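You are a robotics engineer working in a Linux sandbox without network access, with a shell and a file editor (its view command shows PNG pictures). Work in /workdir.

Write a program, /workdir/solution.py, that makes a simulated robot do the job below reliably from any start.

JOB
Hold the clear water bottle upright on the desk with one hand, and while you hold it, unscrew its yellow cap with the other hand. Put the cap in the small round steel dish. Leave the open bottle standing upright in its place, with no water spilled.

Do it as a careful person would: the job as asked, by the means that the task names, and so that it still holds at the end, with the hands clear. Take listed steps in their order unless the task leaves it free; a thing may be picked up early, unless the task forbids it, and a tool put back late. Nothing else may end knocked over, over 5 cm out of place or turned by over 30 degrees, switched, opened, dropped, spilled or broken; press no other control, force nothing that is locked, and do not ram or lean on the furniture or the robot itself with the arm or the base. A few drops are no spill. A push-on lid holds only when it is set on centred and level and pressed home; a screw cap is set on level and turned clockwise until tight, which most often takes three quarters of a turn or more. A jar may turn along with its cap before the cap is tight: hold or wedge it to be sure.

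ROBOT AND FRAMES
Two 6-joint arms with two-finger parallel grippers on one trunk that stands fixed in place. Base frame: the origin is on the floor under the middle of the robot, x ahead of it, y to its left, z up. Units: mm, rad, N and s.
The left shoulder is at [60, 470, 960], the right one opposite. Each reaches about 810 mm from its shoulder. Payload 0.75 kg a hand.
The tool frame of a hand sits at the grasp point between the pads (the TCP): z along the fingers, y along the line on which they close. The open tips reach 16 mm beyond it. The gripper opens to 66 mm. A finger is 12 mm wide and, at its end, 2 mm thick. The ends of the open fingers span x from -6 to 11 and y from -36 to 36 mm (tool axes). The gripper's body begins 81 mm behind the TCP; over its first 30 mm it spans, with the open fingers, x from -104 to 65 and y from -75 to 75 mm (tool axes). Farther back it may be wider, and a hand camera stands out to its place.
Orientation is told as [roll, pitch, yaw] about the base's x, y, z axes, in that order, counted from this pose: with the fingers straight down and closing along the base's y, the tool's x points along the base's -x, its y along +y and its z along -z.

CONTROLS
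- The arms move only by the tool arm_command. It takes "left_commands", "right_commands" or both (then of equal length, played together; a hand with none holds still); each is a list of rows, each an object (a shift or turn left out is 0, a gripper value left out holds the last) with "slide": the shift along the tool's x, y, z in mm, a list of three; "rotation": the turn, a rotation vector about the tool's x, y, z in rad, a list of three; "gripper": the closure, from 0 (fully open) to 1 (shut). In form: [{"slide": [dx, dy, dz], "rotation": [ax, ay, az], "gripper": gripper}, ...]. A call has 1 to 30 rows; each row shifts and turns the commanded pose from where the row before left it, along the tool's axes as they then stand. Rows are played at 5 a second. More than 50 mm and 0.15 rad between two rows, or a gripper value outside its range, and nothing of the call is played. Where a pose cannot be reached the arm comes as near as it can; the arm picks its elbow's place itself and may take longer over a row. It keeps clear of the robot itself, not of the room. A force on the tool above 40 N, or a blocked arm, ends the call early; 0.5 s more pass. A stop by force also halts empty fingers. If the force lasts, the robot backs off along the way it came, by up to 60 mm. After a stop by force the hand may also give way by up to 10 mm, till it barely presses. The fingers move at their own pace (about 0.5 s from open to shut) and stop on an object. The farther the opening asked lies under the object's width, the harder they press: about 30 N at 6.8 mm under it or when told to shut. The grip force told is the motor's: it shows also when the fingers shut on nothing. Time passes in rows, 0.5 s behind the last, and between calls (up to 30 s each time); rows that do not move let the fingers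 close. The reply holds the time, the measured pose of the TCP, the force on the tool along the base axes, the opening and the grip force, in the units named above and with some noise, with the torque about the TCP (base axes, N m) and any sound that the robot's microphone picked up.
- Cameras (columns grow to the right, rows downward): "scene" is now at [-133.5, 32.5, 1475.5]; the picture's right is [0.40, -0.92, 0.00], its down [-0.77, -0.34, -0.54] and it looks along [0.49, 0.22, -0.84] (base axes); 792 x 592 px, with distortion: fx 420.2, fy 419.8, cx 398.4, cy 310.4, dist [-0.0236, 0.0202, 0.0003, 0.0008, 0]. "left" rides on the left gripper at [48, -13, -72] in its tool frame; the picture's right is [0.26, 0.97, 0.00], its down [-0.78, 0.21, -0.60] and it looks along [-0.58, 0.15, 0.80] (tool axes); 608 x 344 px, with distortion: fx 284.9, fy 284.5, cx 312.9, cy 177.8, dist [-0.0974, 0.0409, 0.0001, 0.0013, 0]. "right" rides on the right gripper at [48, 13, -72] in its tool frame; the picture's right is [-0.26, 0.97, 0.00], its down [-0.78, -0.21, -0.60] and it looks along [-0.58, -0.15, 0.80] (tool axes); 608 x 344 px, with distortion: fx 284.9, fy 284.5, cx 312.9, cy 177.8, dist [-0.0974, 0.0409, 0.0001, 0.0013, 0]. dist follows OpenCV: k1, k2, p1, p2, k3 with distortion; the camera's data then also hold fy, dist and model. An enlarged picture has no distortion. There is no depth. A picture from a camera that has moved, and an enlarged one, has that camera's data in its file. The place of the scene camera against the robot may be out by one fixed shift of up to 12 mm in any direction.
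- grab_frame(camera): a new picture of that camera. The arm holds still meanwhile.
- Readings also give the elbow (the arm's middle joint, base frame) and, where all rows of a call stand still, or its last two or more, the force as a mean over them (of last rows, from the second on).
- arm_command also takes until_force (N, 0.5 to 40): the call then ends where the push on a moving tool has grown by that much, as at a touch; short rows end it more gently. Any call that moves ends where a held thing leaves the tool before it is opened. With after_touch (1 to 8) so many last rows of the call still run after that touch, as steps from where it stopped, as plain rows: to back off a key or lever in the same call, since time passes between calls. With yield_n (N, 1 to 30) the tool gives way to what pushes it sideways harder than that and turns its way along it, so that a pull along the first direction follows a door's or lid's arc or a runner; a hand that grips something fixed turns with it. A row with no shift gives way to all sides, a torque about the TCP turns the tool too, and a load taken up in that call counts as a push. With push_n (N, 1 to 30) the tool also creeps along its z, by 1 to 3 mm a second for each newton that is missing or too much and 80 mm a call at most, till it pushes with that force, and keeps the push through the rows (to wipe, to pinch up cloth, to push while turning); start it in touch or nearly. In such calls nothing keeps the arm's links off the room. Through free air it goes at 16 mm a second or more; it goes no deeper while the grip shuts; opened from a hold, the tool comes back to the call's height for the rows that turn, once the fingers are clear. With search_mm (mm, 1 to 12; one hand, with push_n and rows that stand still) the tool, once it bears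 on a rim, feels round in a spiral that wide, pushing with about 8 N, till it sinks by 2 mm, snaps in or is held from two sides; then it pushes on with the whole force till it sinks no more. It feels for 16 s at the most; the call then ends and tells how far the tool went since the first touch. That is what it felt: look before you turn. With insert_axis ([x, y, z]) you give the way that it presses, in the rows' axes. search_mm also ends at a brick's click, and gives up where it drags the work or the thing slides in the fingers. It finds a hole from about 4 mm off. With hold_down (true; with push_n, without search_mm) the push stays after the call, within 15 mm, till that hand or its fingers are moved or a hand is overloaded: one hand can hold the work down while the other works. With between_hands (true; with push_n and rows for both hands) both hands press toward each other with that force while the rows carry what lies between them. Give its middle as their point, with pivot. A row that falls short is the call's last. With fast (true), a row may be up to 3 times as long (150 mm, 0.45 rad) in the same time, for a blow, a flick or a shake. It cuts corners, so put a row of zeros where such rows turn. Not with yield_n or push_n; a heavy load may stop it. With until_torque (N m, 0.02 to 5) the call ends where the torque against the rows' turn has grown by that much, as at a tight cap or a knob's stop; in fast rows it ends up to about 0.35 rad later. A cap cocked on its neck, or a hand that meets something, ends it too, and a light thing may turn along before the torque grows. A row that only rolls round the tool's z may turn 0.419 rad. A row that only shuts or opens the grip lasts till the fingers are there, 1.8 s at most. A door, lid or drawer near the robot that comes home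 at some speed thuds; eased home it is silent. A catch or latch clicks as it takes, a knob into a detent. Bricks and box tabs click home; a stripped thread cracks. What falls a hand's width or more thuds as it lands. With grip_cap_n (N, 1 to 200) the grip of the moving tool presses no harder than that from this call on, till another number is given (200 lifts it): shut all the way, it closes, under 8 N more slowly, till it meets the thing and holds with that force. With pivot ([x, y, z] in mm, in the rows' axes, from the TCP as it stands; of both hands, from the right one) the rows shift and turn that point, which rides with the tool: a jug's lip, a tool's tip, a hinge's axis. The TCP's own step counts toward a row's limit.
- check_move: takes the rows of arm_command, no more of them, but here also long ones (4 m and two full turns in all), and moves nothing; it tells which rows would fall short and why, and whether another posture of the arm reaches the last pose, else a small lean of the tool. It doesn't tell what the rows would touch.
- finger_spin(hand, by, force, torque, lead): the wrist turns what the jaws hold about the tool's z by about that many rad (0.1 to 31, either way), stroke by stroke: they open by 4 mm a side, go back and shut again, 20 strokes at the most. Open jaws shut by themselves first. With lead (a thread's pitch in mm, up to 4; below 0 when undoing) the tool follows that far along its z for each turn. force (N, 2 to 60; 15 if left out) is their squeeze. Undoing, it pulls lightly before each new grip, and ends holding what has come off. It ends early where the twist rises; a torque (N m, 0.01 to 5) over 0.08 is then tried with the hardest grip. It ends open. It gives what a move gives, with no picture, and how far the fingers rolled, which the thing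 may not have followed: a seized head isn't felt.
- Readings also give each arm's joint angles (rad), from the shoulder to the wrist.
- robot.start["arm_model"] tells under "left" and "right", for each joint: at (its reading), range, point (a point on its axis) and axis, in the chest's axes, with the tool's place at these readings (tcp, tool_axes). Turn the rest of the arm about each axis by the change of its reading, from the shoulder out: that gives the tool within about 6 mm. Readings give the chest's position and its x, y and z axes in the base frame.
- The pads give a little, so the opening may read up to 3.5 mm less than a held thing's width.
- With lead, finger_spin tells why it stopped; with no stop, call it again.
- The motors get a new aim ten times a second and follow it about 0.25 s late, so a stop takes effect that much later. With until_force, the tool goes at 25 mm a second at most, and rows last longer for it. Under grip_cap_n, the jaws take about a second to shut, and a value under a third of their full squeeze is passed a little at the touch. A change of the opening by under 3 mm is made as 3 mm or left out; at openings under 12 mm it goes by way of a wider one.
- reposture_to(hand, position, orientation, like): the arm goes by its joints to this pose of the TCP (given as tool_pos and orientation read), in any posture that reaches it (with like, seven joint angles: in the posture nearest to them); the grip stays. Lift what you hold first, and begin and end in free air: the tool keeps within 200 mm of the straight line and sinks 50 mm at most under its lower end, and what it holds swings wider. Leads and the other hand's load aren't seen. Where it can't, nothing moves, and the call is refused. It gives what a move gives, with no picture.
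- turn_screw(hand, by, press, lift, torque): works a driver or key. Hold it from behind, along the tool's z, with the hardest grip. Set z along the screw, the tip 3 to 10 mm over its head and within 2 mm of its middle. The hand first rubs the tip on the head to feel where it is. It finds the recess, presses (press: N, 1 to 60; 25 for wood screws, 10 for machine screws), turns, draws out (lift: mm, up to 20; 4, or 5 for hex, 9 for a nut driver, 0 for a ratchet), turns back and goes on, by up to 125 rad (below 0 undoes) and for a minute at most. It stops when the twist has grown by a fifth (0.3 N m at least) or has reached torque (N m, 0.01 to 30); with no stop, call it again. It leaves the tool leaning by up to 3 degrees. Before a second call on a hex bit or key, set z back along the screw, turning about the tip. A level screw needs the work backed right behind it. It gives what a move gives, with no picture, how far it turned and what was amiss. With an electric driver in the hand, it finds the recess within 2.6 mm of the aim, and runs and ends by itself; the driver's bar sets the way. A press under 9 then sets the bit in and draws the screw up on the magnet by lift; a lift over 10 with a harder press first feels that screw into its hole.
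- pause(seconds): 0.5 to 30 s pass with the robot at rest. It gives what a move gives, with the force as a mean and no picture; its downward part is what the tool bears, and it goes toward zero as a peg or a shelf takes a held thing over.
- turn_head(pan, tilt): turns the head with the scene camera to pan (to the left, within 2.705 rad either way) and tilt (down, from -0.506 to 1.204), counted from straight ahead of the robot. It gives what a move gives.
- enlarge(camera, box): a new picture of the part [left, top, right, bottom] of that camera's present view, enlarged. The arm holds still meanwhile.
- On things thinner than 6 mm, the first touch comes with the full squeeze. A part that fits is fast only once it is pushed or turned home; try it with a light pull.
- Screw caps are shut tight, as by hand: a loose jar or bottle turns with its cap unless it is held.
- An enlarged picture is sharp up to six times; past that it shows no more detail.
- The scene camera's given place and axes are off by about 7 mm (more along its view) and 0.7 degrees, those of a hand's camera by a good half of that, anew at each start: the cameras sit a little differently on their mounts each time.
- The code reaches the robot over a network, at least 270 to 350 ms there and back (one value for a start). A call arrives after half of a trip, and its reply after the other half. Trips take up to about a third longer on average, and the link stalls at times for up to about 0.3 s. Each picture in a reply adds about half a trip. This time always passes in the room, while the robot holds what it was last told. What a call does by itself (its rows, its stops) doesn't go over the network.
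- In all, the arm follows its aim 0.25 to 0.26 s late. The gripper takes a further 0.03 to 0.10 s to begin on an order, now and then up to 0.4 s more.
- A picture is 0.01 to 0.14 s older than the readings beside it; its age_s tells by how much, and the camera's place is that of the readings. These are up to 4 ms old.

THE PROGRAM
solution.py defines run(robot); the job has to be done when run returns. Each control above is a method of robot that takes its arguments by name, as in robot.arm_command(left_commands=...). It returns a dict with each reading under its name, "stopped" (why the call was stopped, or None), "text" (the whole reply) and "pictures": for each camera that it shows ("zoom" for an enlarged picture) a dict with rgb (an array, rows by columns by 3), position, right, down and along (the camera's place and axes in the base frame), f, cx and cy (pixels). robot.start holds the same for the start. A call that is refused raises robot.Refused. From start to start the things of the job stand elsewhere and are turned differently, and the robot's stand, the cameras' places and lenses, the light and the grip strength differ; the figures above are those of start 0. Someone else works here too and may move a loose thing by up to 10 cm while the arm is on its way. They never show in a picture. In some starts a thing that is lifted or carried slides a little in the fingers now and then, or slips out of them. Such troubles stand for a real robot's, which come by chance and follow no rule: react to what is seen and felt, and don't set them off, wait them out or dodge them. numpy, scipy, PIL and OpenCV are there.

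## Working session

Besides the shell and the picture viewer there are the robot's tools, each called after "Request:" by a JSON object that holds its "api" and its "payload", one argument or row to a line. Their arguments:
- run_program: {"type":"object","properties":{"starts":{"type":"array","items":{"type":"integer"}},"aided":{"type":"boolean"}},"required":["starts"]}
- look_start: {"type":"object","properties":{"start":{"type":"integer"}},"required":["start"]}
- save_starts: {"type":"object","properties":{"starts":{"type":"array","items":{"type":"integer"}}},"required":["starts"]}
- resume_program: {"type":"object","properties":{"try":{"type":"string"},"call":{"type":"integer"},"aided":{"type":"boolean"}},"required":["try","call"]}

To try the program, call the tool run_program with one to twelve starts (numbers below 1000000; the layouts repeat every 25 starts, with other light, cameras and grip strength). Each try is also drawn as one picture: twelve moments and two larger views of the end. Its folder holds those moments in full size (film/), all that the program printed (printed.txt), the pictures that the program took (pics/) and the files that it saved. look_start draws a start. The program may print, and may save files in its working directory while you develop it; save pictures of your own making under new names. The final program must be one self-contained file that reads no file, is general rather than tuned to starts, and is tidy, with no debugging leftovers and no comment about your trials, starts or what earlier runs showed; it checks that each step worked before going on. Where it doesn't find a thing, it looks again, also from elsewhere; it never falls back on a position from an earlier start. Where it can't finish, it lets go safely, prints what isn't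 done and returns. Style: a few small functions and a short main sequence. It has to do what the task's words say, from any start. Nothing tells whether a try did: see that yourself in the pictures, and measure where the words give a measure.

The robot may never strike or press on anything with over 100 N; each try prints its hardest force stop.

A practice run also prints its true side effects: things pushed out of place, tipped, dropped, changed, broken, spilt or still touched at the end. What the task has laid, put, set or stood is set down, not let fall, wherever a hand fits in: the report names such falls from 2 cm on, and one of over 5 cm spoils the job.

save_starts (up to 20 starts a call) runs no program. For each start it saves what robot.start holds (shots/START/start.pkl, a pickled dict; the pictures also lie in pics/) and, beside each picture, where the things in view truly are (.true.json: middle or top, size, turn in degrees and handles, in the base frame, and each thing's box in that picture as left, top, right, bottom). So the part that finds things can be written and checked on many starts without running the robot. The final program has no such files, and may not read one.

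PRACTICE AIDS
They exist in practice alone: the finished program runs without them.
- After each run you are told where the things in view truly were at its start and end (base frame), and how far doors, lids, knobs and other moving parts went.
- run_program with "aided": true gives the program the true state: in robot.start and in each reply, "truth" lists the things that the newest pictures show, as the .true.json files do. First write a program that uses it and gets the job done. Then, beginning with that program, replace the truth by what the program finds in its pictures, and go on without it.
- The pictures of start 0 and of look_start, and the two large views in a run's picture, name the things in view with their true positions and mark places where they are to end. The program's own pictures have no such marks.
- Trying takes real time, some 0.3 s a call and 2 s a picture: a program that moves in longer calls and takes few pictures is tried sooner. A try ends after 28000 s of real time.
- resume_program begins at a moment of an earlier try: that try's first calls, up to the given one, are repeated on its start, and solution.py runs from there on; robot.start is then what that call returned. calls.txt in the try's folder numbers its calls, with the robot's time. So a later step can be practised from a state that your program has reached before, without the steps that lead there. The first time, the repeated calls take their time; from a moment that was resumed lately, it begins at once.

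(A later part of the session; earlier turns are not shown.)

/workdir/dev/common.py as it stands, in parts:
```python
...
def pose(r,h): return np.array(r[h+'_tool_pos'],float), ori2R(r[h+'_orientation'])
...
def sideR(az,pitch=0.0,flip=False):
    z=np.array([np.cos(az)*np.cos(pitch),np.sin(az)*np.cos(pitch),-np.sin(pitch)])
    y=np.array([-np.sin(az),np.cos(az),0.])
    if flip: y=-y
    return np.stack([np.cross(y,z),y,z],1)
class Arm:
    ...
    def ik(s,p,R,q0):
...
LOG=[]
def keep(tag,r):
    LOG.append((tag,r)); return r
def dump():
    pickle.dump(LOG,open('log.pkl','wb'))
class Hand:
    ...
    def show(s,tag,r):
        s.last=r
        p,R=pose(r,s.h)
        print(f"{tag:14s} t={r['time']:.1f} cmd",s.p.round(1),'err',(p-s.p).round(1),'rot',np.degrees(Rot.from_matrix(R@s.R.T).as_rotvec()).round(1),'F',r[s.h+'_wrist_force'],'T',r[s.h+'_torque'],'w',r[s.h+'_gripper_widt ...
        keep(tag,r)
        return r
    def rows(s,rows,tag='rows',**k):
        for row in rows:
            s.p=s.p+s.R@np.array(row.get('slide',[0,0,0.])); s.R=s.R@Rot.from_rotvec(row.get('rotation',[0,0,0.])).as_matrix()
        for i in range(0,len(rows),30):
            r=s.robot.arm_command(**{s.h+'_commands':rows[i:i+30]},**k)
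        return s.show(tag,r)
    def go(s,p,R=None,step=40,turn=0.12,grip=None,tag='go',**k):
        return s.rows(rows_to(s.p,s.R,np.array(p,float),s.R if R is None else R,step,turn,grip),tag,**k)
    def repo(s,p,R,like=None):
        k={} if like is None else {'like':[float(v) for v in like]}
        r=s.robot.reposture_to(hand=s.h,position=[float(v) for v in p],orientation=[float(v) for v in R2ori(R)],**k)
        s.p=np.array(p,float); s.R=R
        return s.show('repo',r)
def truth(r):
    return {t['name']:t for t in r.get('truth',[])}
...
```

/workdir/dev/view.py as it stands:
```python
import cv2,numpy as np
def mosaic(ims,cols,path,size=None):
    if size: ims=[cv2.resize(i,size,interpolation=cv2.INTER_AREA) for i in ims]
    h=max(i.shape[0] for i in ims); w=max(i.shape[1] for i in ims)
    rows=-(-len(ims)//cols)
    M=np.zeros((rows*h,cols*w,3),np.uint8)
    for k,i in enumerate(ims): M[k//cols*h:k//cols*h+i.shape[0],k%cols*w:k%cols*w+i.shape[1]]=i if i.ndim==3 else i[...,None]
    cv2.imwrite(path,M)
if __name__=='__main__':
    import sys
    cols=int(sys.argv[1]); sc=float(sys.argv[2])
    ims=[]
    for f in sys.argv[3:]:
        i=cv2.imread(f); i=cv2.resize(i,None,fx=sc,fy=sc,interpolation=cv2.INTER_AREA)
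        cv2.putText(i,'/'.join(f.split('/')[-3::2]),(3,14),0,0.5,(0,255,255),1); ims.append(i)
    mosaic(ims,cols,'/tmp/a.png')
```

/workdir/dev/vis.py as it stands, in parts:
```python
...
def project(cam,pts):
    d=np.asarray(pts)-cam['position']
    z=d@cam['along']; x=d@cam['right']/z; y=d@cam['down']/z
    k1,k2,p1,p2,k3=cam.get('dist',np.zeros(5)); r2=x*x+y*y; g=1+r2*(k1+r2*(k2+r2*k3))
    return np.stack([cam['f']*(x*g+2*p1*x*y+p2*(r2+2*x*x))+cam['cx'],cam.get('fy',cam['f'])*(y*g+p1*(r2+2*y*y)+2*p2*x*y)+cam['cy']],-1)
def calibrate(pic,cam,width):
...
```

```bash
cd /workdir; sed -i 's/+FSHIFT/+[6.3,0,0]/' dev/vis.py; cat >> dev/vis.py <<'E'
CAP_PROFILE=np.array([(14.05,0),(14.75,-0.6),(15.3,-1.5),(15.65,-3),(15.75,-12.5),(15.5,-18.45)])
ANG=np.linspace(0,2*np.pi,48,endpoint=False); DIRS=np.stack([np.cos(ANG),np.sin(ANG)],1)
def yellow(rgb):
    rgb=cv2.GaussianBlur(rgb,(0,0),0.8)
    h=cv2.cvtColor(rgb,cv2.COLOR_RGB2HSV); y=rgb[...,:2].min(2).astype(int)-rgb[...,2]
    return ((h[...,0]>=19)&(h[...,0]<=36)&(h[...,1]>70)&(y>45)).astype(np.uint8)
def rings(top,axis,prof):
    a=np.cross(axis,[0.3,0.8,0.5]); a/=np.linalg.norm(a); b=np.cross(axis,a)
    return (top+prof[:,1,None,None]*axis+prof[:,0,None,None]*(DIRS[:,:1]*a+DIRS[:,1:]*b)).reshape(-1,3)
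def fit_cap(cam,mask,top,axis,prof=CAP_PROFILE):
    y,x=np.nonzero(mask); hull=cv2.convexHull(np.stack([x,y],1).astype(np.float32))[:,0]
    obs=(hull@DIRS.T).max(0)+0.4
    a=np.cross(axis,[0.3,0.8,0.5]); a/=np.linalg.norm(a); b=np.cross(axis,a)
    scale=cam['f']/np.linalg.norm(top-cam['position'])
    def ax(v): w=axis+v[3]*a+v[4]*b; return w/np.linalg.norm(w)
    def res(v): return np.r_[((project(cam,rings(v[:3],ax(v),prof))@DIRS.T).max(0)-obs)/scale,v[3:]*1.5]
    v=np.r_[top,0,0]; xs=[1,1,1,.03,.03]
    v=least_squares(res,v,x_scale=xs,loss='soft_l1').x
    r=least_squares(res,v,x_scale=xs,loss='cauchy',f_scale=.15)
    return r.x[:3],ax(r.x),np.percentile(np.abs(r.fun[:-2]),75)
class Eye:
    def __init__(s,robot,h):
        s.robot=robot; s.h=h; st=robot.start; p=st['pictures'][h]; P,R=pose(st,h)
        s.given=R.T@(p['position']-P)
        s.cam={k:v for k,v in p.items() if k!='rgb'}; s.cam['position']=np.array([48,-13 if h=='left' else 13,-72.])
        for k in('right','down','along'): s.cam[k]=R.T@p[k]
        b,sc=calibrate(p,s.cam,66.); s.cam['position']=s.cam['position']+b; print('calib',h,b,sc)
    def toolpose(s,p):
        M=lambda c:np.stack([c['right'],c['down'],c['along']],1)
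        R=Rot.from_matrix(M(p)@M(s.cam).T).as_matrix(); return p['position']-R@s.given,R
    def cap(s,P,R,top,prof=CAP_PROFILE,tag='cap'):
        t=R.T@(top-P); u=project(s.cam,t+R.T@[0,0,-9]); d=np.linalg.norm(t-s.cam['position'])
        hw=min(300,max(51,s.cam['f']*(30/d+.09)*608/344)); hh=hw*344/608
        x=np.clip(u[0],hw,608-hw); y=np.clip(u[1],hh,344-hh)
        r=keep(tag,s.robot.enlarge(camera=s.h,box=[int(x-hw),int(y-hh),int(x+hw),int(y+hh)])); z=r['pictures']['zoom']
        P,R=s.toolpose(z)
        cam={k:s.cam[k] for k in('position','right','down','along')}; cam.update(f=z['f'],cx=z['cx'],cy=z['cy'])
        m=cv2.morphologyEx(yellow(z['rgb']),cv2.MORPH_OPEN,np.ones((3,3),np.uint8))
        k=int(z['f']/d*3)|1
        n,lab,st,c=cv2.connectedComponentsWithStats(cv2.dilate(m,np.ones((k,k),np.uint8)))
        m=m*(lab==1+st[1:,4].argmax())
        t,a,e=fit_cap(cam,m,R.T@(top-P),R[2],prof)
        im=z['rgb'][...,::-1].copy()
        for q in project(cam,rings(t,a,prof[[0,-2,-1]])): cv2.circle(im,tuple(np.round(q).astype(int)),1,(0,0,255),-1)
        cv2.imwrite(f'fit_{len(LOG):03d}.png',im)
        T=truth(r); 
        print(f'  {tag} {s.h}: tool',t.round(1),'read',(P+R@t).round(1),'axis',np.degrees(R@a)[:2].round(1),'res',round(e,2),tr(r))
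        return P+R@t,R@a,t
def tr(r):
    T=truth(r); return ' '.join(f"{n[0]}{T[n]['centre']} y{T[n]['yaw']} t{T[n]['tilt']}" for n in('water bottle','lid') if n in T)
def settle(H,p,R=None,tol=(1,1,1.5),n=8,tag='settle'):
    for i in range(n):
        P,RR=pose(H.last,H.h); e=p-P
        if (np.abs(e)<tol).all(): break
        H.go(H.p+e,tag=tag)
E
cat dev/common.py dev/vis.py > solution.py; cat >> solution.py <<'E'
def run(robot):
    try: main(robot)
    finally: dump()
def main(robot):
    s=robot.start; keep('start',s)
    top=np.array(truth(s)['lid']['centre'])+[0,0,6]; b=top
    L=Hand(robot,'left'); A=Arm(s,'left'); EL=Eye(robot,'left'); ER=Eye(robot,'right')
    T=Hand(robot,'right')
    az=np.arctan2(b[1]-470,b[0]-60); u=np.array([np.cos(az),np.sin(az),0])
    Rd=sideR(az,np.pi/2)
    L.go(np.array([b[0],b[1],1070])-u*250,Rd)
    R1=sideR(az,0.1)
    p1=np.array([b[0],b[1],945])-u*120
    q,e=A.ik(p1,R1,[abs(az),0.5,0,1.5,0,-0.5,0])
    L.repo(p1,R1,q)
    c=top
    for back in (60,20,-15):
        c,a,t=EL.cap(*pose(L.last,'left'),c)
        p=c-u*back-[0,0,30]
        L.go(L.p+p-pose(L.last,'left')[0],step=15); settle(L,p,n=2,tol=(1,1,3))
    c,a,t=EL.cap(*pose(L.last,'left'),c)
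    p=c+u*15-[0,0,30]; settle(L,p,tol=(.7,.7,5))
    c,a,t=EL.cap(*pose(L.last,'left'),c)
    for dz in (20,20,25):
        L.go(L.p-[0,0,dz],step=8)
        print(tr(keep('l',robot.grab_frame(camera='left'))))
    L.rows([{'gripper':1}]*6,grip_cap_n=10)
    print(tr(keep('l',robot.grab_frame(camera='scene'))))
    L.rows([{'gripper':1}]*4,grip_cap_n=25)
    print(tr(keep('l',robot.grab_frame(camera='scene'))))
    az=np.arctan2(b[1]+470,b[0]-60); R2=sideR(az,np.pi/2); G=np.array([3.7,0,14])
    T.go(top+[0,0,70]-R2@G,R2); c=top
    for up in (30,10,-7):
        c,a,t=ER.cap(*pose(T.last,'right'),c)
        p=c+[0,0,up]-R2@G
        T.go(T.p+p-pose(T.last,'right')[0],step=10); settle(T,p,n=4)
    c,a,t=ER.cap(*pose(T.last,'right'),c)
    T.rows([{'gripper':1}]*4)
    c,a,t=ER.cap(*pose(T.last,'right'),c)
    for i in range(6):
        T.rows([{'rotation':[0,0,-0.1]}]*4,tag='turn')
        r=keep('r',robot.grab_frame(camera='right')); print(tr(r))
    print(tr(keep('l',robot.grab_frame(camera='scene'))))
E
```

```text
(no output)
```

Request:
{"api": "run_program", "payload": {
  "starts": [8],
  "aided": true
}}

```text
start 8: the program ran to its end; ended at 79 s after 68 calls; force stops 0; side effects: water bottle is still touched; water bottle/cap is still touched; picture: runs/006_start8/film.png
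truly, at the start (base frame, mm): water bottle middle [361.0, -73.0, 856.0], turned 119.0 degrees; lid middle [361.0, -73.0, 960.0], turned 119.0 degrees; steel screw dish middle [480.0, -180.0, 760.0], turned -90.0 degrees; new sealing strip length middle [600.0, -234.0, 753.0], turned to -0.0 degrees (shut 0.0, open 50.0); new sealing strip length middle [600.0, -192.0, 753.0], turned to 0.0 degrees (shut 0.0, open 50.0); new sealing strip length middle [600.0, -276.0, 753.0], turned to -0.0 degrees (shut 0.0, open 50.0); new sealing strip middle [600.0, -150.0, 754.0], turned -90.0 degrees; new sealing strip length middle [600.0, -108.0, 753.0], turned to 0.0 degrees (shut 0.0, open 50.0); new sealing strip length middle [600.0, -66.0, 753.0], turned to -0.0 degrees (shut 0.0, open 50.0); new sealing strip length middle [600.0, -24.0, 753.0], turned to -0.0 degrees (shut 0.0, open 50.0)
truly, at the end (base frame, mm): water bottle middle [366.0, -71.0, 857.0], turned 120.0 degrees; lid middle [370.0, -70.0, 962.0], turned -103.0 degrees; steel screw dish middle [480.0, -180.0, 760.0], turned -90.0 degrees; new sealing strip length middle [600.0, -66.0, 753.0], turned to -0.0 degrees (shut 0.0, open 50.0); new sealing strip length middle [600.0, -24.0, 753.0], turned to -0.0 degrees (shut 0.0, open 50.0); new sealing strip middle [600.0, -150.0, 754.0], turned -90.0 degrees; new sealing strip length middle [600.0, -192.0, 753.0], turned to 0.0 degrees (shut 0.0, open 50.0); new sealing strip length middle [600.0, -234.0, 753.0], turned to -0.0 degrees (shut 0.0, open 50.0); new sealing strip length middle [600.0, -276.0, 753.0], turned to -0.0 degrees (shut 0.0, open 50.0); power lead connector middle [710.0, -170.0, 755.0], turned 0.0 degrees
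truly, parts that move: new sealing strip length turns from 0 (shut) to 50 (open) degrees: -0 at the start, -0 to -0 on the way, -0 at the end; new sealing strip length turns from 0 (shut) to 50 (open) degrees: 0 at the start, 0 to 0 on the way, 0 at the end; new sealing strip length turns from 0 (shut) to 50 (open) degrees: -0 at the start, -0 to -0 on the way, -0 at the end; new sealing strip length turns from 0 (shut) to 50 (open) degrees: 0 at the start, 0 to 0 on the way, 0 at the end; new sealing strip length turns from 0 (shut) to 50 (open) degrees: -0 at the start, -0 to -0 on the way, -0 at the end; new sealing strip length turns from 0 (shut) to 50 (open) degrees: -0 at the start, -0 to -0 on the way, -0 at the end
 [365.2 -65.2 977.7] err [-0.5 -0.5 -4.9] rot [-1.   0.4 -0. ] F [0.1, -1.9, -1.4] T [-0.24, 0.25, -0.03] w 66.0 0.0 q [0.927, 0.562, 0.0, 1.042, -0.003, 1.559, 0.003]  
settle         t=62.1 cmd [365.6 -65.4 974.7] err [ 0.3  1.  -1.9] rot [-0.7  0.2 -0. ] F [7.5, 8.7, 4.4] T [-0.27, 0.18, 0.04] w 66.0 0.0 q [0.927, 0.562, 0.0, 1.04, -0.005, 1.55, 0.003]  
  cap right: tool [ 6.   1.1 10.3] read [362.  -68.9 962.6] axis [-1.8 -2.1] res 0.13 w[361.0, -73.0, 857.0] y119.0 t0 l[361.0, -73.0, 960.0] y119.0 t0
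rows           t=64.6 cmd [365.6 -65.4 974.7] err [-0.4  2.  -2.1] rot [-0.3  0.1 -0.1] F [12.0, 16.0, 9.5] T [-0.38, 0.41, -0.05] w 30.5 32.8 q [0.929, 0.559, 0.0, 1.047, -0.002, 1.541, 0.007]  
  cap right: tool [ 3.  -2.4 11.6] read [365.6 -67.9 961.2] axis [10.8  1. ] res 0.22 w[361.0, -73.0, 857.0] y119.0 t0 l[362.0, -73.0, 960.0] y119.0 t0
turn           t=66.9 cmd [365.6 -65.4 974.7] err [-2.3  3.2 -1.6] rot [-0.3  0.1 -0.9] F [-1.6, 2.4, -0.9] T [-0.11, -0.47, -0.17] w 30.5 33.1 q [0.932, 0.559, 0.0, 1.047, -0.002, 1.541, -0.375]  
w[362.0, -73.0, 857.0] y119.0 t0 l[362.0, -73.0, 960.0] y142.0 t1
turn           t=69.1 cmd [365.6 -65.4 974.7] err [-3.7  4.2 -1.1] rot [-0.1  0.2 -0.3] F [6.4, 13.2, 7.3] T [-0.11, -0.01, -0.1] w 30.5 32.7 q [0.934, 0.559, 0.0, 1.045, 0.002, 1.543, -0.782]  
w[362.0, -73.0, 857.0] y119.0 t1 l[363.0, -73.0, 961.0] y165.0 t1
turn           t=71.2 cmd [365.6 -65.4 974.7] err [-4.7  4.2 -0.9] rot [-0.2  0.3 -0.4] F [7.7, 15.7, 12.2] T [-0.35, 0.33, -0.12] w 30.5 33.4 q [0.935, 0.557, 0.0, 1.047, 0.002, 1.545, -1.182]  
w[363.0, -73.0, 857.0] y119.0 t1 l[365.0, -72.0, 961.0] y-172.0 t1
turn           t=73.4 cmd [365.6 -65.4 974.7] err [-5.5  3.1 -0.7] rot [-0.4  0.4 -0.3] F [3.6, 10.4, 11.4] T [-0.57, 0.43, -0.15] w 30.5 33.0 q [0.935, 0.555, 0.0, 1.049, 0.002, 1.55, -1.581]  
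w[364.0, -72.0, 857.0] y119.0 t1 l[366.0, -72.0, 961.0] y-149.0 t1
turn           t=75.6 cmd [365.6 -65.4 974.7] err [-4.2  2.  -0.3] rot [-0.5  0.4 -0.3] F [7.5, 13.6, 12.5] T [-0.64, 0.45, -0.11] w 30.4 32.8 q [0.934, 0.553, 0.0, 1.051, 0.0, 1.55, -1.984]  
w[365.0, -72.0, 857.0] y120.0 t2 l[369.0, -70.0, 962.0] y-126.0 t2
turn           t=77.8 cmd [365.6 -65.4 974.7] err [-3.2 -0.1 -0.2] rot [-0.7  0.3 -0.2] F [-8.2, -7.1, 1.6] T [-0.25, -0.17, -0.09] w 30.4 33.0 q [0.932, 0.55, 0.0, 1.054, -0.005, 1.55, -2.388]  
w[366.0, -71.0, 857.0] y120.0 t2 l[370.0, -70.0, 962.0] y-103.0 t2
w[366.0, -71.0, 857.0] y120.0 t3 l[370.0, -70.0, 962.0] y-103.0 t2
```

```bash
cd /workdir; cat runs/006_start8/printed.txt | sed 's/ q \[.*//' | cut -c1-190 | head -62; python3 dev/view.py 4 0.75 runs/006_start8/fit_*.png $(ls runs/006_start8/pics/*left.png | tail -1) $(ls runs/006_start8/pics/*right.png | tail -1)
```

```text
calib left [ 6.6  1.1 -1.5] 0.6597838383649456
calib right [-4.  -0.6  5.8] 0.6073571429809485
go             t=3.3 cmd [ 239.8  145.7 1070. ] err [ 1.  -3.4 -4.1] rot [0.7 0.4 0.4] F [7.9, -16.2, 7.4] T [0.18, 0.06, 0.01] w 66.0 0.0
repo           t=7.2 cmd [302.8  32.  945. ] err [ 0.2 -0.5 -1.9] rot [0.3 0.4 0.2] F [2.4, -2.7, 6.3] T [0.34, 0.22, 0.06] w 66.0 0.0
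  cap left: tool [-46.7   5.5 114.8] read [366.  -69.3 976.6] axis [-6.9 12.3] res 0.46 w[361.0, -73.0, 856.0] y119.0 t0 l[361.0, -73.0, 960.0] y119.0 t0
go             t=9.5 cmd [336.8 -16.4 948.5] err [-4.2 -0.1 -6.7] rot [ 0.8  0.5 -0. ] F [-7.5, 10.3, 4.4] T [-0.33, -0.17, 0.07] w 66.0 0.1
settle         t=10.6 cmd [341.1 -16.7 953.4] err [ -3.6   0.5 -11.9] rot [ 1.3  0.7 -0.1] F [-6.9, 9.2, 0.6] T [-0.22, -0.13, 0.07] w 66.0 0.0
settle         t=11.7 cmd [340.5 -17.4 958.5] err [ -2.8   1.2 -19. ] rot [ 2.   0.9 -0.2] F [-3.6, 6.7, -4.1] T [-0.25, -0.17, -0.05] w 66.0 0.0
  cap left: tool [-45.7  -2.7  53.9] read [364.4 -69.5 977. ] axis [-4.2 16.9] res 0.89 w[361.0, -73.0, 856.0] y119.0 t0 l[361.0, -73.0, 960.0] y119.0 t0
go             t=13.7 cmd [357.5 -53.2 966. ] err [-1.7  2.1 -7.9] rot [0.8 0.5 0.2] F [-5.2, 13.2, 4.2] T [-0.24, -0.15, -0.09] w 66.0 0.0
settle         t=14.8 cmd [356.5 -54.1 954.9] err [-0.4  1.7 -8.9] rot [1.1 0.8 0. ] F [-5.4, 11.2, 5.9] T [0.31, 0.17, -0.05] w 66.0 0.0
settle         t=15.8 cmd [355.1 -53.7 955.8] err [ 1.   1.1 -9.7] rot [1.  0.7 0.2] F [0.8, 1.7, 5.0] T [0.35, 0.14, -0.05] w 66.0 0.1
  cap left: tool [-34.4  -1.7  15.9] read [364.5 -70.6 977.7] axis [-1.2 18.3] res 1.06 w[361.0, -73.0, 856.0] y119.0 t0 l[361.0, -73.0, 960.0] y119.0 t0
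go             t=17.9 cmd [370.7 -84.9 957.4] err [-0.2  2.7 -8.8] rot [0.9 0.6 0.1] F [-7.3, 14.1, 3.4] T [-0.26, -0.16, -0.02] w 66.0 0.1
settle         t=18.9 cmd [372.  -86.4 956.6] err [-0.9  2.3 -8.6] rot [ 0.9  0.6 -0. ] F [-7.2, 14.2, 5.1] T [-0.32, -0.14, -0.02] w 66.0 0.1
  cap left: tool [-31.7  -1.3 -21.5] read [362.1 -69.1 981.5] axis [-12.6  32.5] res 1.28 w[361.0, -73.0, 856.0] y119.0 t0 l[361.0, -73.0, 960.0] y119.0 t0
settle         t=20.5 cmd [370.3 -84.5 960.1] err [  1.1  -0.2 -12.7] rot [ 1.   0.7 -0. ] F [0.1, -1.5, 0.0] T [-0.37, -0.08, 0.03] w 66.0 0.1
settle         t=21.6 cmd [368.3 -82.1 964.2] err [  2.1  -0.6 -21. ] rot [1.6 1.  0.1] F [5.7, -10.0, -6.1] T [-0.28, -0.15, 0.07] w 66.0 0.0
settle         t=22.7 cmd [367.3 -81.6 972.5] err [  2.6  -0.4 -30.7] rot [2.4 1.4 0. ] F [8.3, -12.9, -10.2] T [-0.28, -0.16, 0.01] w 66.0 0.2
settle         t=23.8 cmd [366.8 -81.8 982.2] err [  2.8   0.4 -31.4] rot [2.6 1.5 0.1] F [5.9, -10.3, -9.2] T [-0.24, -0.11, -0.03] w 66.0 0.1
settle         t=24.8 cmd [366.6 -82.6 982.9] err [  2.7   1.2 -32.4] rot [2.7 1.6 0.1] F [6.3, -8.1, -9.6] T [-0.28, -0.16, -0.05] w 66.0 0.1
settle         t=25.9 cmd [366.7 -83.4 983.9] err [  2.5   1.9 -34. ] rot [2.8 1.7 0.1] F [1.8, -1.0, -9.5] T [-0.27, -0.17, 0.0] w 66.0 0.2
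settle         t=26.9 cmd [366.9 -84.1 985.6] err [  1.5   2.2 -35.7] rot [3.  1.8 0.1] F [0.3, 2.1, -10.7] T [-0.27, -0.21, -0.04] w 66.0 0.2
settle         t=27.9 cmd [367.9 -84.4 987.2] err [  0.1   1.8 -36.1] rot [ 3.1  1.6 -0.1] F [-2.0, 0.9, -10.0] T [-0.3, -0.13, 0.01] w 66.0 0.1
  cap left: tool [-28.    0.6 -15.7] read [363.4 -72.2 980.9] axis [-10.9  20.8] res 1.52 w[361.0, -73.0, 856.0] y119.0 t0 l[361.0, -73.0, 960.0] y119.0 t0
go             t=29.9 cmd [367.9 -84.4 967.2] err [ 1.   0.7 -7.2] rot [ 0.9  0.5 -0. ] F [2.7, -1.0, 3.7] T [0.3, 0.13, -0.05] w 66.0 0.1
w[361.0, -73.0, 856.0] y119.0 t0 l[361.0, -73.0, 960.0] y119.0 t0
go             t=31.9 cmd [367.9 -84.4 947.2] err [ 0.9  0.5 -2.5] rot [0.6 0.4 0. ] F [2.5, -2.2, 5.6] T [0.31, 0.17, -0.01] w 66.0 0.1
w[361.0, -73.0, 856.0] y119.0 t0 l[361.0, -73.0, 960.0] y119.0 t0
go             t=34.0 cmd [367.9 -84.4 922.2] err [ 0.5  1.1 -5.6] rot [0.8 0.5 0. ] F [0.1, 1.1, 6.0] T [0.31, 0.16, -0.1] w 66.0 0.1
w[361.0, -73.0, 856.0] y119.0 t0 l[361.0, -73.0, 960.0] y119.0 t0
rows           t=37.8 cmd [367.9 -84.4 922.2] err [-0.5  0.5 -7.3] rot [ 0.7  0.3 -0.1] F [-1.7, 3.2, 4.4] T [0.0, 0.04, 0.07] w 45.8 8.3
w[361.0, -73.0, 857.0] y119.0 t0 l[362.0, -73.0, 960.0] y119.0 t0
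rows           t=40.0 cmd [367.9 -84.4 922.2] err [-0.6  0.4 -7.4] rot [ 0.8  0.3 -0.3] F [-2.1, 3.2, 1.7] T [-0.21, -0.06, 0.05] w 43.3 23.8
w[361.0, -73.0, 857.0] y119.0 t0 l[362.0, -73.0, 960.0] y119.0 t0
go             t=42.9 cmd [ 363.2  -70.1 1050. ] err [-0.9 -0.6  0.7] rot [-0.2 -0.1 -0.6] F [-15.0, -20.6, -11.6] T [0.24, -0.09, -0.05] w 66.0 0.0
  cap right: tool [-1.3  0.8 85.5] read [363.5 -69.4 965.2] axis [-2.5 -4. ] res 0.11 w[361.0, -73.0, 857.0] y119.0 t0 l[361.0, -73.0, 960.0] y119.0 t0
go             t=45.3 cmd [ 366.7  -65.8 1008.5] err [0.3 1.9 1.1] rot [-0.1 -0.2 -0.2] F [4.7, 8.1, 6.6] T [-0.19, 0.26, -0.05] w 66.0 0.1
settle         t=46.4 cmd [ 365.5  -68.3 1008.1] err [ 0.4  2.7 -5.9] rot [-0.7  0.3 -0.1] F [10.3, 15.4, 6.2] T [-0.19, 0.26, -0.03] w 66.0 0.0
settle         t=47.5 cmd [ 365.3  -69.1 1015.1] err [-0.8  1.7 -9.7] rot [-1.2  0.7 -0.1] F [-6.1, -8.5, -8.7] T [0.3, -0.14, 0.0] w 66.0 0.0
settle         t=48.5 cmd [ 366.6  -68.1 1018.9] err [-1.   1.7 -4.8] rot [-0.7  0.3 -0.1] F [-10.6, -14.5, -8.6] T [0.33, -0.12, -0.02] w 66.0 0.2
settle         t=49.6 cmd [ 366.8  -68.1 1014.1] err [-0.1  2.3 -1.3] rot [-0.4  0.1 -0.2] F [7.8, 11.7, 7.4] T [-0.23, 0.25, -0.05] w 66.0 0.0
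  cap right: tool [ 4.7  1.8 48.9] read [362.9 -69.4 963.9] axis [-1.4 -2.9] res 0.12 w[361.0, -73.0, 857.0] y119.0 t0 l[361.0, -73.0, 960.0] y119.0 t0
go             t=51.6 cmd [365.2 -68.8 989.2] err [ 0.7  1.4 -9.2] rot [-1.3  0.7 -0.1] F [13.7, 17.8, 5.0] T [-0.19, 0.23, -0.02] w 66.0 0.0
settle         t=52.6 cmd [364.5 -67.8 997.1] err [  0.5  -0.2 -13.5] rot [-1.5  0.9 -0.1] F [-4.1, -6.4, -8.0] T [0.29, -0.13, 0.02] w 66.0 0.1
settle         t=53.7 cmd [ 364.6  -66.2 1001.4] err [  0.6  -0.9 -10.5] rot [-1.2  0.7 -0.1] F [-5.6, -8.3, -7.8] T [0.27, -0.11, 0.01] w 66.0 0.2
settle         t=54.8 cmd [364.6 -65.5 998.4] err [ 0.7 -0.8 -6.6] rot [-1.1  0.6 -0.1] F [-4.8, -8.4, -4.9] T [0.04, 0.1, 0.05] w 66.0 0.1
settle         t=55.9 cmd [364.4 -65.7 994.5] err [ 2.   1.6 -2.6] rot [-0.5  0.1 -0. ] F [8.8, 10.1, 6.3] T [-0.23, 0.23, 0.05] w 66.0 0.1
  cap right: tool [ 5.5  0.9 29.4] read [362.9 -68.9 962.8] axis [-0.6 -2. ] res 0.11 w[361.0, -73.0, 857.0] y119.0 t0 l[361.0, -73.0, 960.0] y119.0 t0
go             t=57.9 cmd [363.1 -67.5 972.4] err [ 1.7  0.7 -8.7] rot [-1.1  0.6 -0. ] F [12.6, 17.1, 4.7] T [-0.18, 0.2, 0.05] w 66.0 0.0
settle         t=58.9 cmd [363.4 -66.7 978.4] err [  0.5  -0.7 -10.6] rot [-1.4  0.7 -0. ] F [-4.1, -7.7, -8.0] T [0.27, -0.13, 0.02] w 66.0 0.0
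settle         t=60.0 cmd [364.6 -65.2 980.4] err [-0.  -0.8 -8. ] rot [-1.1  0.5 -0. ] F [-6.5, -9.8, -6.9] T [0.25, -0.16, 0.04] w 66.0 0.0
settle         t=61.0 cmd [365.2 -65.2 977.7] err [-0.5 -0.5 -4.9] rot [-1.   0.4 -0. ] F [0.1, -1.9, -1.4] T [-0.24, 0.25, -0.03] w 66.0 0.0
settle         t=62.1 cmd [365.6 -65.4 974.7] err [ 0.3  1.  -1.9] rot [-0.7  0.2 -0. ] F [7.5, 8.7, 4.4] T [-0.27, 0.18, 0.04] w 66.0 0.0
  cap right: tool [ 6.   1.1 10.3] read [362.  -68.9 962.6] axis [-1.8 -2.1] res 0.13 w[361.0, -73.0, 857.0] y119.0 t0 l[361.0, -73.0, 960.0] y119.0 t0
rows           t=64.6 cmd [365.6 -65.4 974.7] err [-0.4  2.  -2.1] rot [-0.3  0.1 -0.1] F [12.0, 16.0, 9.5] T [-0.38, 0.41, -0.05] w 30.5 32.8
  cap right: tool [ 3.  -2.4 11.6] read [365.6 -67.9 961.2] axis [10.8  1. ] res 0.22 w[361.0, -73.0, 857.0] y119.0 t0 l[362.0, -73.0, 960.0] y119.0 t0
turn           t=66.9 cmd [365.6 -65.4 974.7] err [-2.3  3.2 -1.6] rot [-0.3  0.1 -0.9] F [-1.6, 2.4, -0.9] T [-0.11, -0.47, -0.17] w 30.5 33.1
w[362.0, -73.0, 857.0] y119.0 t0 l[362.0, -73.0, 960.0] y142.0 t1
turn           t=69.1 cmd [365.6 -65.4 974.7] err [-3.7  4.2 -1.1] rot [-0.1  0.2 -0.3] F [6.4, 13.2, 7.3] T [-0.11, -0.01, -0.1] w 30.5 32.7
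w[362.0, -73.0, 857.0] y119.0 t1 l[363.0, -73.0, 961.0] y165.0 t1
turn           t=71.2 cmd [365.6 -65.4 974.7] err [-4.7  4.2 -0.9] rot [-0.2  0.3 -0.4] F [7.7, 15.7, 12.2] T [-0.35, 0.33, -0.12] w 30.5 33.4
```

View /tmp/a.png

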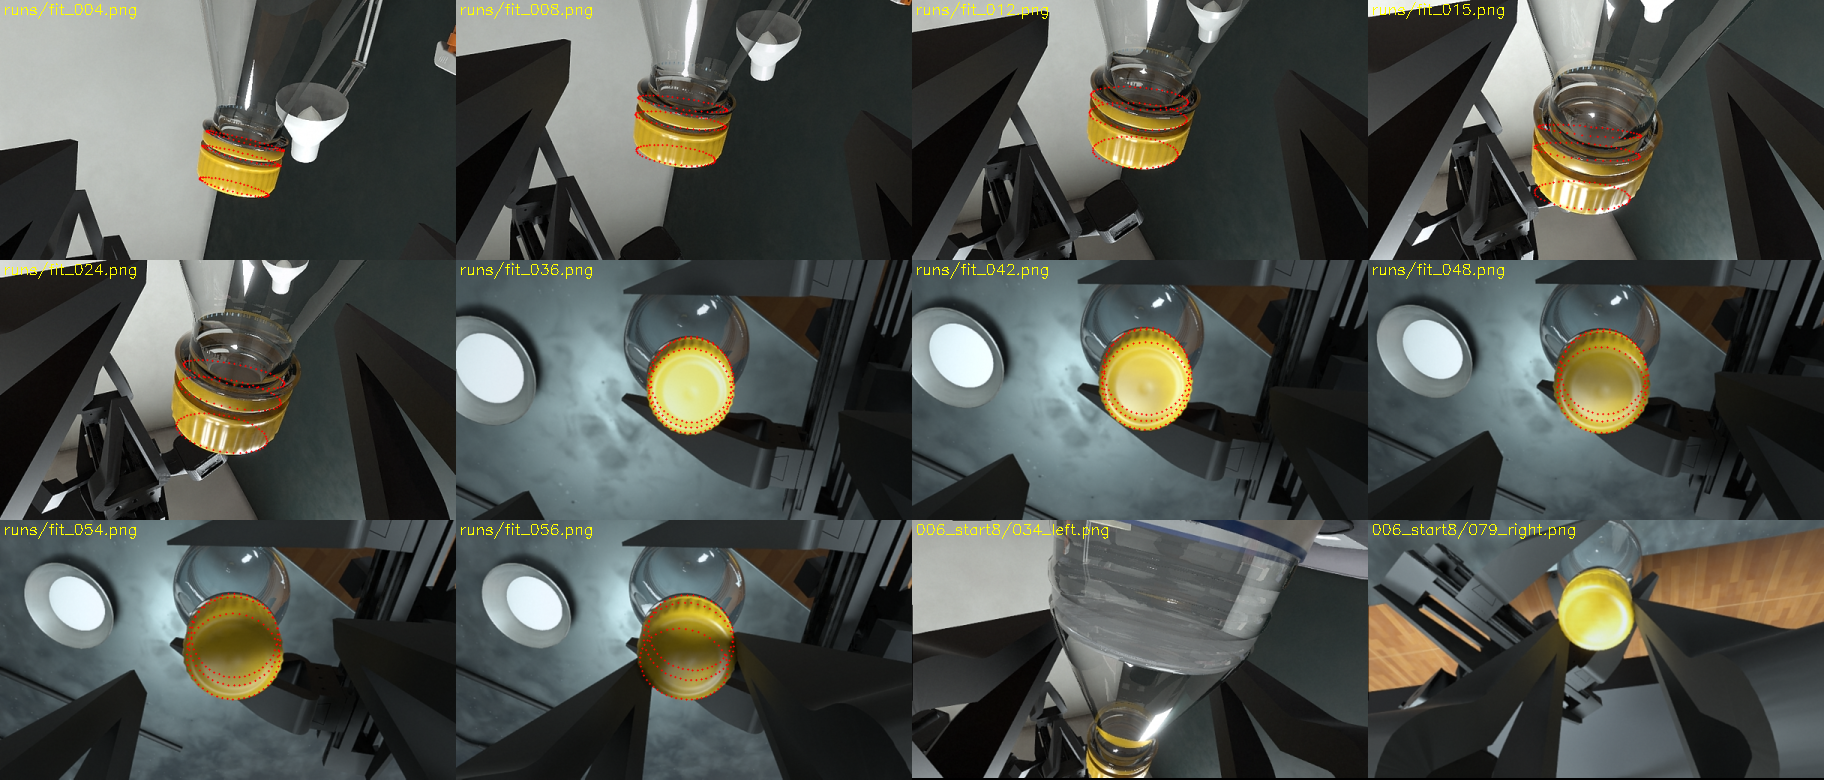

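View /workdir/runs/006_start8/film/11_79s.png

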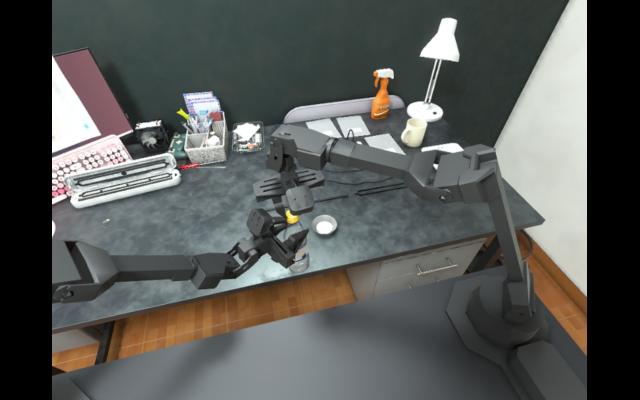

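```bash
cd /workdir; cat > /tmp/jf.py <<'E'
import sys,re; sys.path.insert(0,'dev')
from common import *
L=pickle.load(open('runs/006_start8/log.pkl','rb')); s=L[0][1]
lines=[l for l in open('runs/006_start8/printed.txt') if ' cmd ' in l]
recs=[r for t,r in L[1:] if 'time' in r]
b=np.array([361,-73]); azl=np.arctan2(b[1]-470,b[0]-60); azr=np.arctan2(b[1]+470,b[0]-60)
prev={}
for l,r in list(zip(lines,recs))[1:]:
    if l.startswith('turn'): break
    h='left' if r['time']<41 else 'right'
    p=np.array([float(x) for x in re.search(r'cmd \[(.*?)\]',l).group(1).split()])
    R=sideR(azl,.1) if h=='left' else sideR(azr,np.pi/2)
    q=np.array(r[h+'_joint angles']); qc,e=Arm(s,h).ik(p,R,q)
    i=[0,1,3,4,5,6]
    if h in prev: print(h[0],r['time'],'dcmd',((qc-prev[h][0])[i]*1000).round().astype(int),'dq',((q-prev[h][1])[i]*1000).round().astype(int),'err',((q-qc)[i]*1000).round().astype(int))
    prev[h]=(qc,q)
E
python3 /tmp/jf.py
cat dev/common.py dev/vis.py > solution.py; cat >> solution.py <<'E'
def run(robot):
    T=Hand(robot,'right')
    T.rows([{'gripper':0.2}]*2)
    for i in range(6): T.rows([{'rotation':[0,0,0.4]}])
    print(tr(keep('r',robot.grab_frame(camera='right'))))
    for i in range(8):
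        r=robot.finger_spin(hand='right',by=-1.5,force=25,lead=-3); T.p,T.R=pose(r,'right'); T.show('spin',r)
        print(tr(keep('r',robot.grab_frame(camera='right'))))
        if r['right_gripper_force']>5: break
    keep('r',robot.grab_frame(camera='left'))
    dump()
E
```

```text
l 9.5 dcmd [ -17  106 -233  -24  127   14] dq [  -8  108 -224  -15  124    3] err [11  5  7 14  6 -8]
l 10.6 dcmd [-10  -8 -11 -14  19   9] dq [-13   2 -10 -20  17  12] err [ 8 15  7  8  5 -6]
l 11.7 dcmd [  2 -13  -2   3  15  -1] dq [-1  0 -2 -3 13  0] err [ 4 28  7  2  2 -4]
l 13.7 dcmd [   9   70 -170    9  101   -4] dq [   5   47 -168   10   99   -1] err [ 1  5 10  3  1 -1]
l 14.8 dcmd [  3  27   1   6 -28  -5] dq [  2  30  -5   4 -16  -2] err [-1  8  4  1 13  1]
l 15.8 dcmd [ 3 -5  4  4  0 -3] dq [ 1  0  0  0 -1  0] err [-2 13 -1 -3 12  4]
l 17.9 dcmd [   4   78 -160    5   82   -3] dq [   6   71 -150    9   73   -5] err [0 6 9 1 2 2]
l 18.9 dcmd [-1  6 -9 -2  3  1] dq [ 0  6 -9  0  3  0] err [0 6 9 2 3 1]
l 20.5 dcmd [  1 -14  11   2   3  -2] dq [ 0  1 -3  0  6  0] err [-1 20 -5  0  6  2]
l 21.6 dcmd [  1 -16  14   2   3  -2] dq [ 0  0 10  0  0  0] err [-2 37 -9 -2  3  4]
l 22.7 dcmd [  1 -20   2   2  18  -2] dq [ 0 -3  2  0 19  0] err [-4 54 -8 -5  4  6]
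l 23.8 dcmd [  1 -20  -4   2  24  -2] dq [  0 -23   0   1  24  -2] err [-5 51 -5 -6  4  5]
l 24.8 dcmd [ 1  0 -3  2  3 -2] dq [0 0 2 0 2 0] err [-6 51  0 -8  3  7]
l 25.9 dcmd [ 1  0 -4  1  4 -1] dq [ 0 -2  0  0  5  0] err [-7 49  4 -9  4  8]
l 26.9 dcmd [ 0 -2 -4  1  6 -1] dq [ 3  0 -2  4  6 -2] err [-4 51  7 -6  4  7]
l 27.9 dcmd [-2 -1 -4 -3  6  2] dq [ 0 -1 -2 -4  5 -2] err [-2 51  9 -7  3  2]
l 29.9 dcmd [  0  42   8   0 -50   0] dq [  0  -2  -1   2 -40   2] err [-2  8  0 -5 13  4]
l 31.9 dcmd [  0  44   4   0 -48   0] dq [  0  38   1   0 -49   2] err [-2  2 -3 -5 12  7]
l 34.0 dcmd [  0  58  -1   0 -57   0] dq [  0  61   2   2 -58  -2] err [-2  5  0 -3 10  5]
l 37.8 dcmd [0 0 0 0 0 0] dq [ 2  6  0  0 -7 -3] err [ 0 11  0 -3  3  2]
l 40.0 dcmd [0 0 0 0 0 0] dq [0 0 0 0 0 0] err [ 0 11  0 -3  3  2]
r 45.3 dcmd [   0   -5  148    0 -143    0] dq [   0    7  126    0 -134   -7] err [  3  10 -20  -3  12   6]
r 46.4 dcmd [ -1 -13  24   0 -10  -1] dq [  0   0  26   0 -12  -2] err [  4  23 -18  -3  10   5]
r 47.5 dcmd [ -1  -1 -22   0  23  -1] dq [  0  -2 -11   0  19  -1] err [ 5 22 -7 -3  6  5]
r 48.5 dcmd [ -1  10 -29   0  19  -1] dq [  0   0 -28   0  17   0] err [ 6 12 -5 -3  4  6]
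r 49.6 dcmd [  0  -2  19   0 -17   0] dq [-2  0  4  0 -8  0] err [  4  14 -21  -3  13   6]
r 51.6 dcmd [  2 -13 105   0 -92   2] dq [  0   2 108   0 -93   0] err [  2  29 -18  -3  12   4]
r 52.6 dcmd [  2   2 -30   0  28   2] dq [  0   0 -10   0  18   0] err [ 0 27  3 -3  2  2]
r 53.7 dcmd [  2   7 -26   0  19   2] dq [  2  -2 -23   0  17   0] err [ 0 18  6 -3  0  0]
r 54.8 dcmd [ 1  2  7  0 -9  1] dq [ 0  0 -4  0  0  1] err [ 0 16 -5 -3  9  0]
r 55.9 dcmd [  0  -2  16   0 -14   0] dq [  0   0  -1   0 -10   0] err [  0  18 -22  -3  13   0]
r 57.9 dcmd [  0  -9  88   0 -80   0] dq [  0   2  94   0 -82   0] err [  0  28 -16  -3  11   0]
r 58.9 dcmd [  0   2 -24   0  22   0] dq [  2  -2 -12   0  19   0] err [ 1 24 -4 -3  8  0]
r 60.0 dcmd [  0   8 -20   0  12   0] dq [  0   0 -16   0   9   0] err [ 1 16  0 -3  5  0]
r 61.0 dcmd [-1  2  6  0 -8 -1] dq [0 0 0 0 0 0] err [ 2 14 -6 -3 12  1]
r 62.1 dcmd [-1  1  9  0 -9 -1] dq [ 0  0 -2 -2 -9  0] err [  3  13 -17  -5  13   2]
r 64.6 dcmd [0 0 0 0 0 0] dq [ 2 -3  7  3 -9  4] err [  5  10 -10  -2   4   6]
```

Request:
{"api": "resume_program", "payload": {
  "try": "006_start8",
  "call": 68,
  "aided": true
}}

```text
start 8: the program ran to its end; ended at 142 s after 15 calls; force stops 0; side effects: water bottle is still touched; picture: runs/007_start8/film.png
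truly, at the start (base frame, mm): water bottle middle [361.0, -73.0, 856.0], turned 119.0 degrees; lid middle [361.0, -73.0, 960.0], turned 119.0 degrees; steel screw dish middle [480.0, -180.0, 760.0], turned -90.0 degrees; new sealing strip length middle [600.0, -234.0, 753.0], turned to -0.0 degrees (shut 0.0, open 50.0); new sealing strip length middle [600.0, -192.0, 753.0], turned to 0.0 degrees (shut 0.0, open 50.0); new sealing strip length middle [600.0, -276.0, 753.0], turned to -0.0 degrees (shut 0.0, open 50.0); new sealing strip middle [600.0, -150.0, 754.0], turned -90.0 degrees; new sealing strip length middle [600.0, -108.0, 753.0], turned to 0.0 degrees (shut 0.0, open 50.0); new sealing strip length middle [600.0, -66.0, 753.0], turned to -0.0 degrees (shut 0.0, open 50.0); new sealing strip length middle [600.0, -24.0, 753.0], turned to -0.0 degrees (shut 0.0, open 50.0)
truly, at the end (base frame, mm): water bottle middle [362.0, -73.0, 857.0], turned 119.0 degrees; lid middle [363.0, -73.0, 963.0], turned 42.0 degrees; steel screw dish middle [480.0, -180.0, 760.0], turned -90.0 degrees; new sealing strip length middle [600.0, -66.0, 753.0], turned to -0.0 degrees (shut 0.0, open 50.0); new sealing strip length middle [600.0, -108.0, 753.0], turned to 0.0 degrees (shut 0.0, open 50.0); new sealing strip length middle [600.0, -24.0, 753.0], turned to -0.0 degrees (shut 0.0, open 50.0); new sealing strip middle [600.0, -150.0, 754.0], turned -90.0 degrees; new sealing strip length middle [600.0, -192.0, 753.0], turned to 0.0 degrees (shut 0.0, open 50.0); new sealing strip length middle [600.0, -234.0, 753.0], turned to -0.0 degrees (shut 0.0, open 50.0); new sealing strip length middle [600.0, -276.0, 753.0], turned to -0.0 degrees (shut 0.0, open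 50.0); power lead connector middle [710.0, -170.0, 755.0], turned 0.0 degrees
truly, parts that move: new sealing strip length turns from 0 (shut) to 50 (open) degrees: -0 at the start, -0 to -0 on the way, -0 at the end; new sealing strip length turns from 0 (shut) to 50 (open) degrees: 0 at the start, 0 to 0 on the way, 0 at the end; new sealing strip length turns from 0 (shut) to 50 (open) degrees: -0 at the start, -0 to -0 on the way, -0 at the end; new sealing strip length turns from 0 (shut) to 50 (open) degrees: 0 at the start, 0 to 0 on the way, 0 at the end; new sealing strip length turns from 0 (shut) to 50 (open) degrees: -0 at the start, -0 to -0 on the way, -0 at the end; new sealing strip length turns from 0 (shut) to 50 (open) degrees: -0 at the start, -0 to -0 on the way, -0 at the end
0.1 -0. ] F [-4.4, -4.6, -0.7] T [-0.29, 0.13, -0.04] w 52.4 0.0 q [0.929, 0.55, 0.0, 1.054, -0.005, 1.546, -2.395]  
rows           t=81.3 cmd [362.3 -65.4 974.7] err [ 2.9  1.2 -0.1] rot [ 0.6 -0.5  0.7] F [-2.5, -1.1, -0.3] T [0.22, -0.03, 0.0] w 52.4 0.1 q [0.929, 0.55, 0.0, 1.054, -0.007, 1.536, -2.007]  
rows           t=82.3 cmd [362.3 -65.4 974.7] err [ 2.8  0.5 -0.1] rot [ 0.5 -0.4  0.8] F [-1.3, -0.9, 1.2] T [0.08, -0.02, 0.0] w 52.4 0.1 q [0.927, 0.552, 0.0, 1.054, -0.005, 1.539, -1.609]  
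rows           t=83.5 cmd [362.3 -65.4 974.7] err [ 3.   1.4 -0.1] rot [ 0.7 -0.4  0.4] F [7.1, 9.7, 6.4] T [-0.31, 0.13, 0.05] w 52.4 0.0 q [0.927, 0.552, 0.0, 1.054, -0.003, 1.536, -1.203]  
rows           t=84.6 cmd [362.3 -65.4 974.7] err [ 3.1  0.9 -0.4] rot [ 0.6 -0.5  0.7] F [-1.7, -1.9, 0.1] T [0.18, -0.29, 0.04] w 52.4 0.0 q [0.927, 0.552, 0.0, 1.054, -0.005, 1.536, -0.806]  
rows           t=85.6 cmd [362.3 -65.4 974.7] err [ 3.2  0.4 -0.9] rot [ 0.5 -0.5  0.8] F [4.8, 4.9, 2.5] T [0.08, 0.08, 0.04] w 52.4 0.1 q [0.927, 0.552, 0.0, 1.056, -0.007, 1.538, -0.408]  
rows           t=86.8 cmd [362.3 -65.4 974.7] err [ 3.2  1.  -0.8] rot [ 0.7 -0.6  0.3] F [-2.3, -2.6, 0.2] T [0.24, 0.0, 0.04] w 52.4 0.0 q [0.927, 0.552, 0.0, 1.056, -0.005, 1.534, 0.0]  
w[363.0, -73.0, 857.0] y119.0 t1 l[364.0, -73.0, 962.0] y-104.0 t1
spin           t=95.1 cmd [362.7 -64.9 974.8] err [0. 0. 0.] rot [0. 0. 0.] F [0.4, 2.8, 2.1] T [-0.01, 0.13, -0.05] w 47.5 0.0 q [0.929, 0.543, 0.0, 1.066, -0.002, 1.532, -1.492]  ['fingers rolled: -1.501', 'strokes: 2']
w[363.0, -73.0, 857.0] y119.0 t1 l[365.0, -73.0, 963.0] y-19.0 t1
spin           t=136.3 cmd [ 362.6  -65.6 1028.3] err [0. 0. 0.] rot [0. 0. 0.] F [0.3, 0.1, -3.1] T [0.18, -0.25, -0.01] w 65.5 0.1 q [0.934, 0.546, 0.0, 0.88, -0.012, 1.709, -3.058] the force on the tool changed by as much as was asked; the commanded pose is now the measured one ['stopped: the force on the tool changed by as much as was asked; the commanded pose is now the measured one', 'fingers rolled: -1.065', 'strokes: 2']
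w[362.0, -73.0, 857.0] y119.0 t0 l[363.0, -73.0, 963.0] y42.0 t0
spin           t=141.0 cmd [ 361.7  -65.2 1028.2] err [0. 0. 0.] rot [0. 0. 0.] F [10.5, 15.1, 6.9] T [-0.32, 0.08, 0.03] w 0.0 26.1 q [0.935, 0.546, 0.0, 0.881, -0.012, 1.709, -3.06] the jaws are shut, and hold nothing ['fingers rolled: 0.0', 'strokes: 0', 'stopped: the jaws are shut, and hold nothing']
w[362.0, -73.0, 857.0] y119.0 t0 l[363.0, -73.0, 963.0] y42.0 t0
```

```bash
cd /workdir; ls runs/007_start8/film runs/007_start8/pics; python3 - <<'E'
import cv2,glob,sys; sys.path.insert(0,'dev')
from view import *
ims=[]
for f in sorted(glob.glob('runs/007_start8/film/*png')):
    i=cv2.resize(cv2.imread(f)[130:290,220:380],None,fx=2,fy=2,interpolation=cv2.INTER_CUBIC); cv2.putText(i,f.split('/')[-1],(3,14),0,.5,(0,255,255)); ims.append(i)
for f in sorted(glob.glob('runs/007_start8/pics/*png'))[-3:]: ims.append(cv2.imread(f)[:320,150:470])
mosaic(ims,5,'/tmp/a.png')
E
```

```text
runs/007_start8/film:
00_0s.png
01_14s.png
02_19s.png
03_30s.png
04_43s.png
05_49s.png
06_59s.png
07_65s.png
08_78s.png
09_85s.png
10_95s.png
11_142s.png

runs/007_start8/pics:
082_scene.json
082_scene.png
091_right.json
091_right.png
094_right.json
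094_right.png
097_right.json
097_right.png
099_right.json
099_right.png
100_left.json
100_left.png
```

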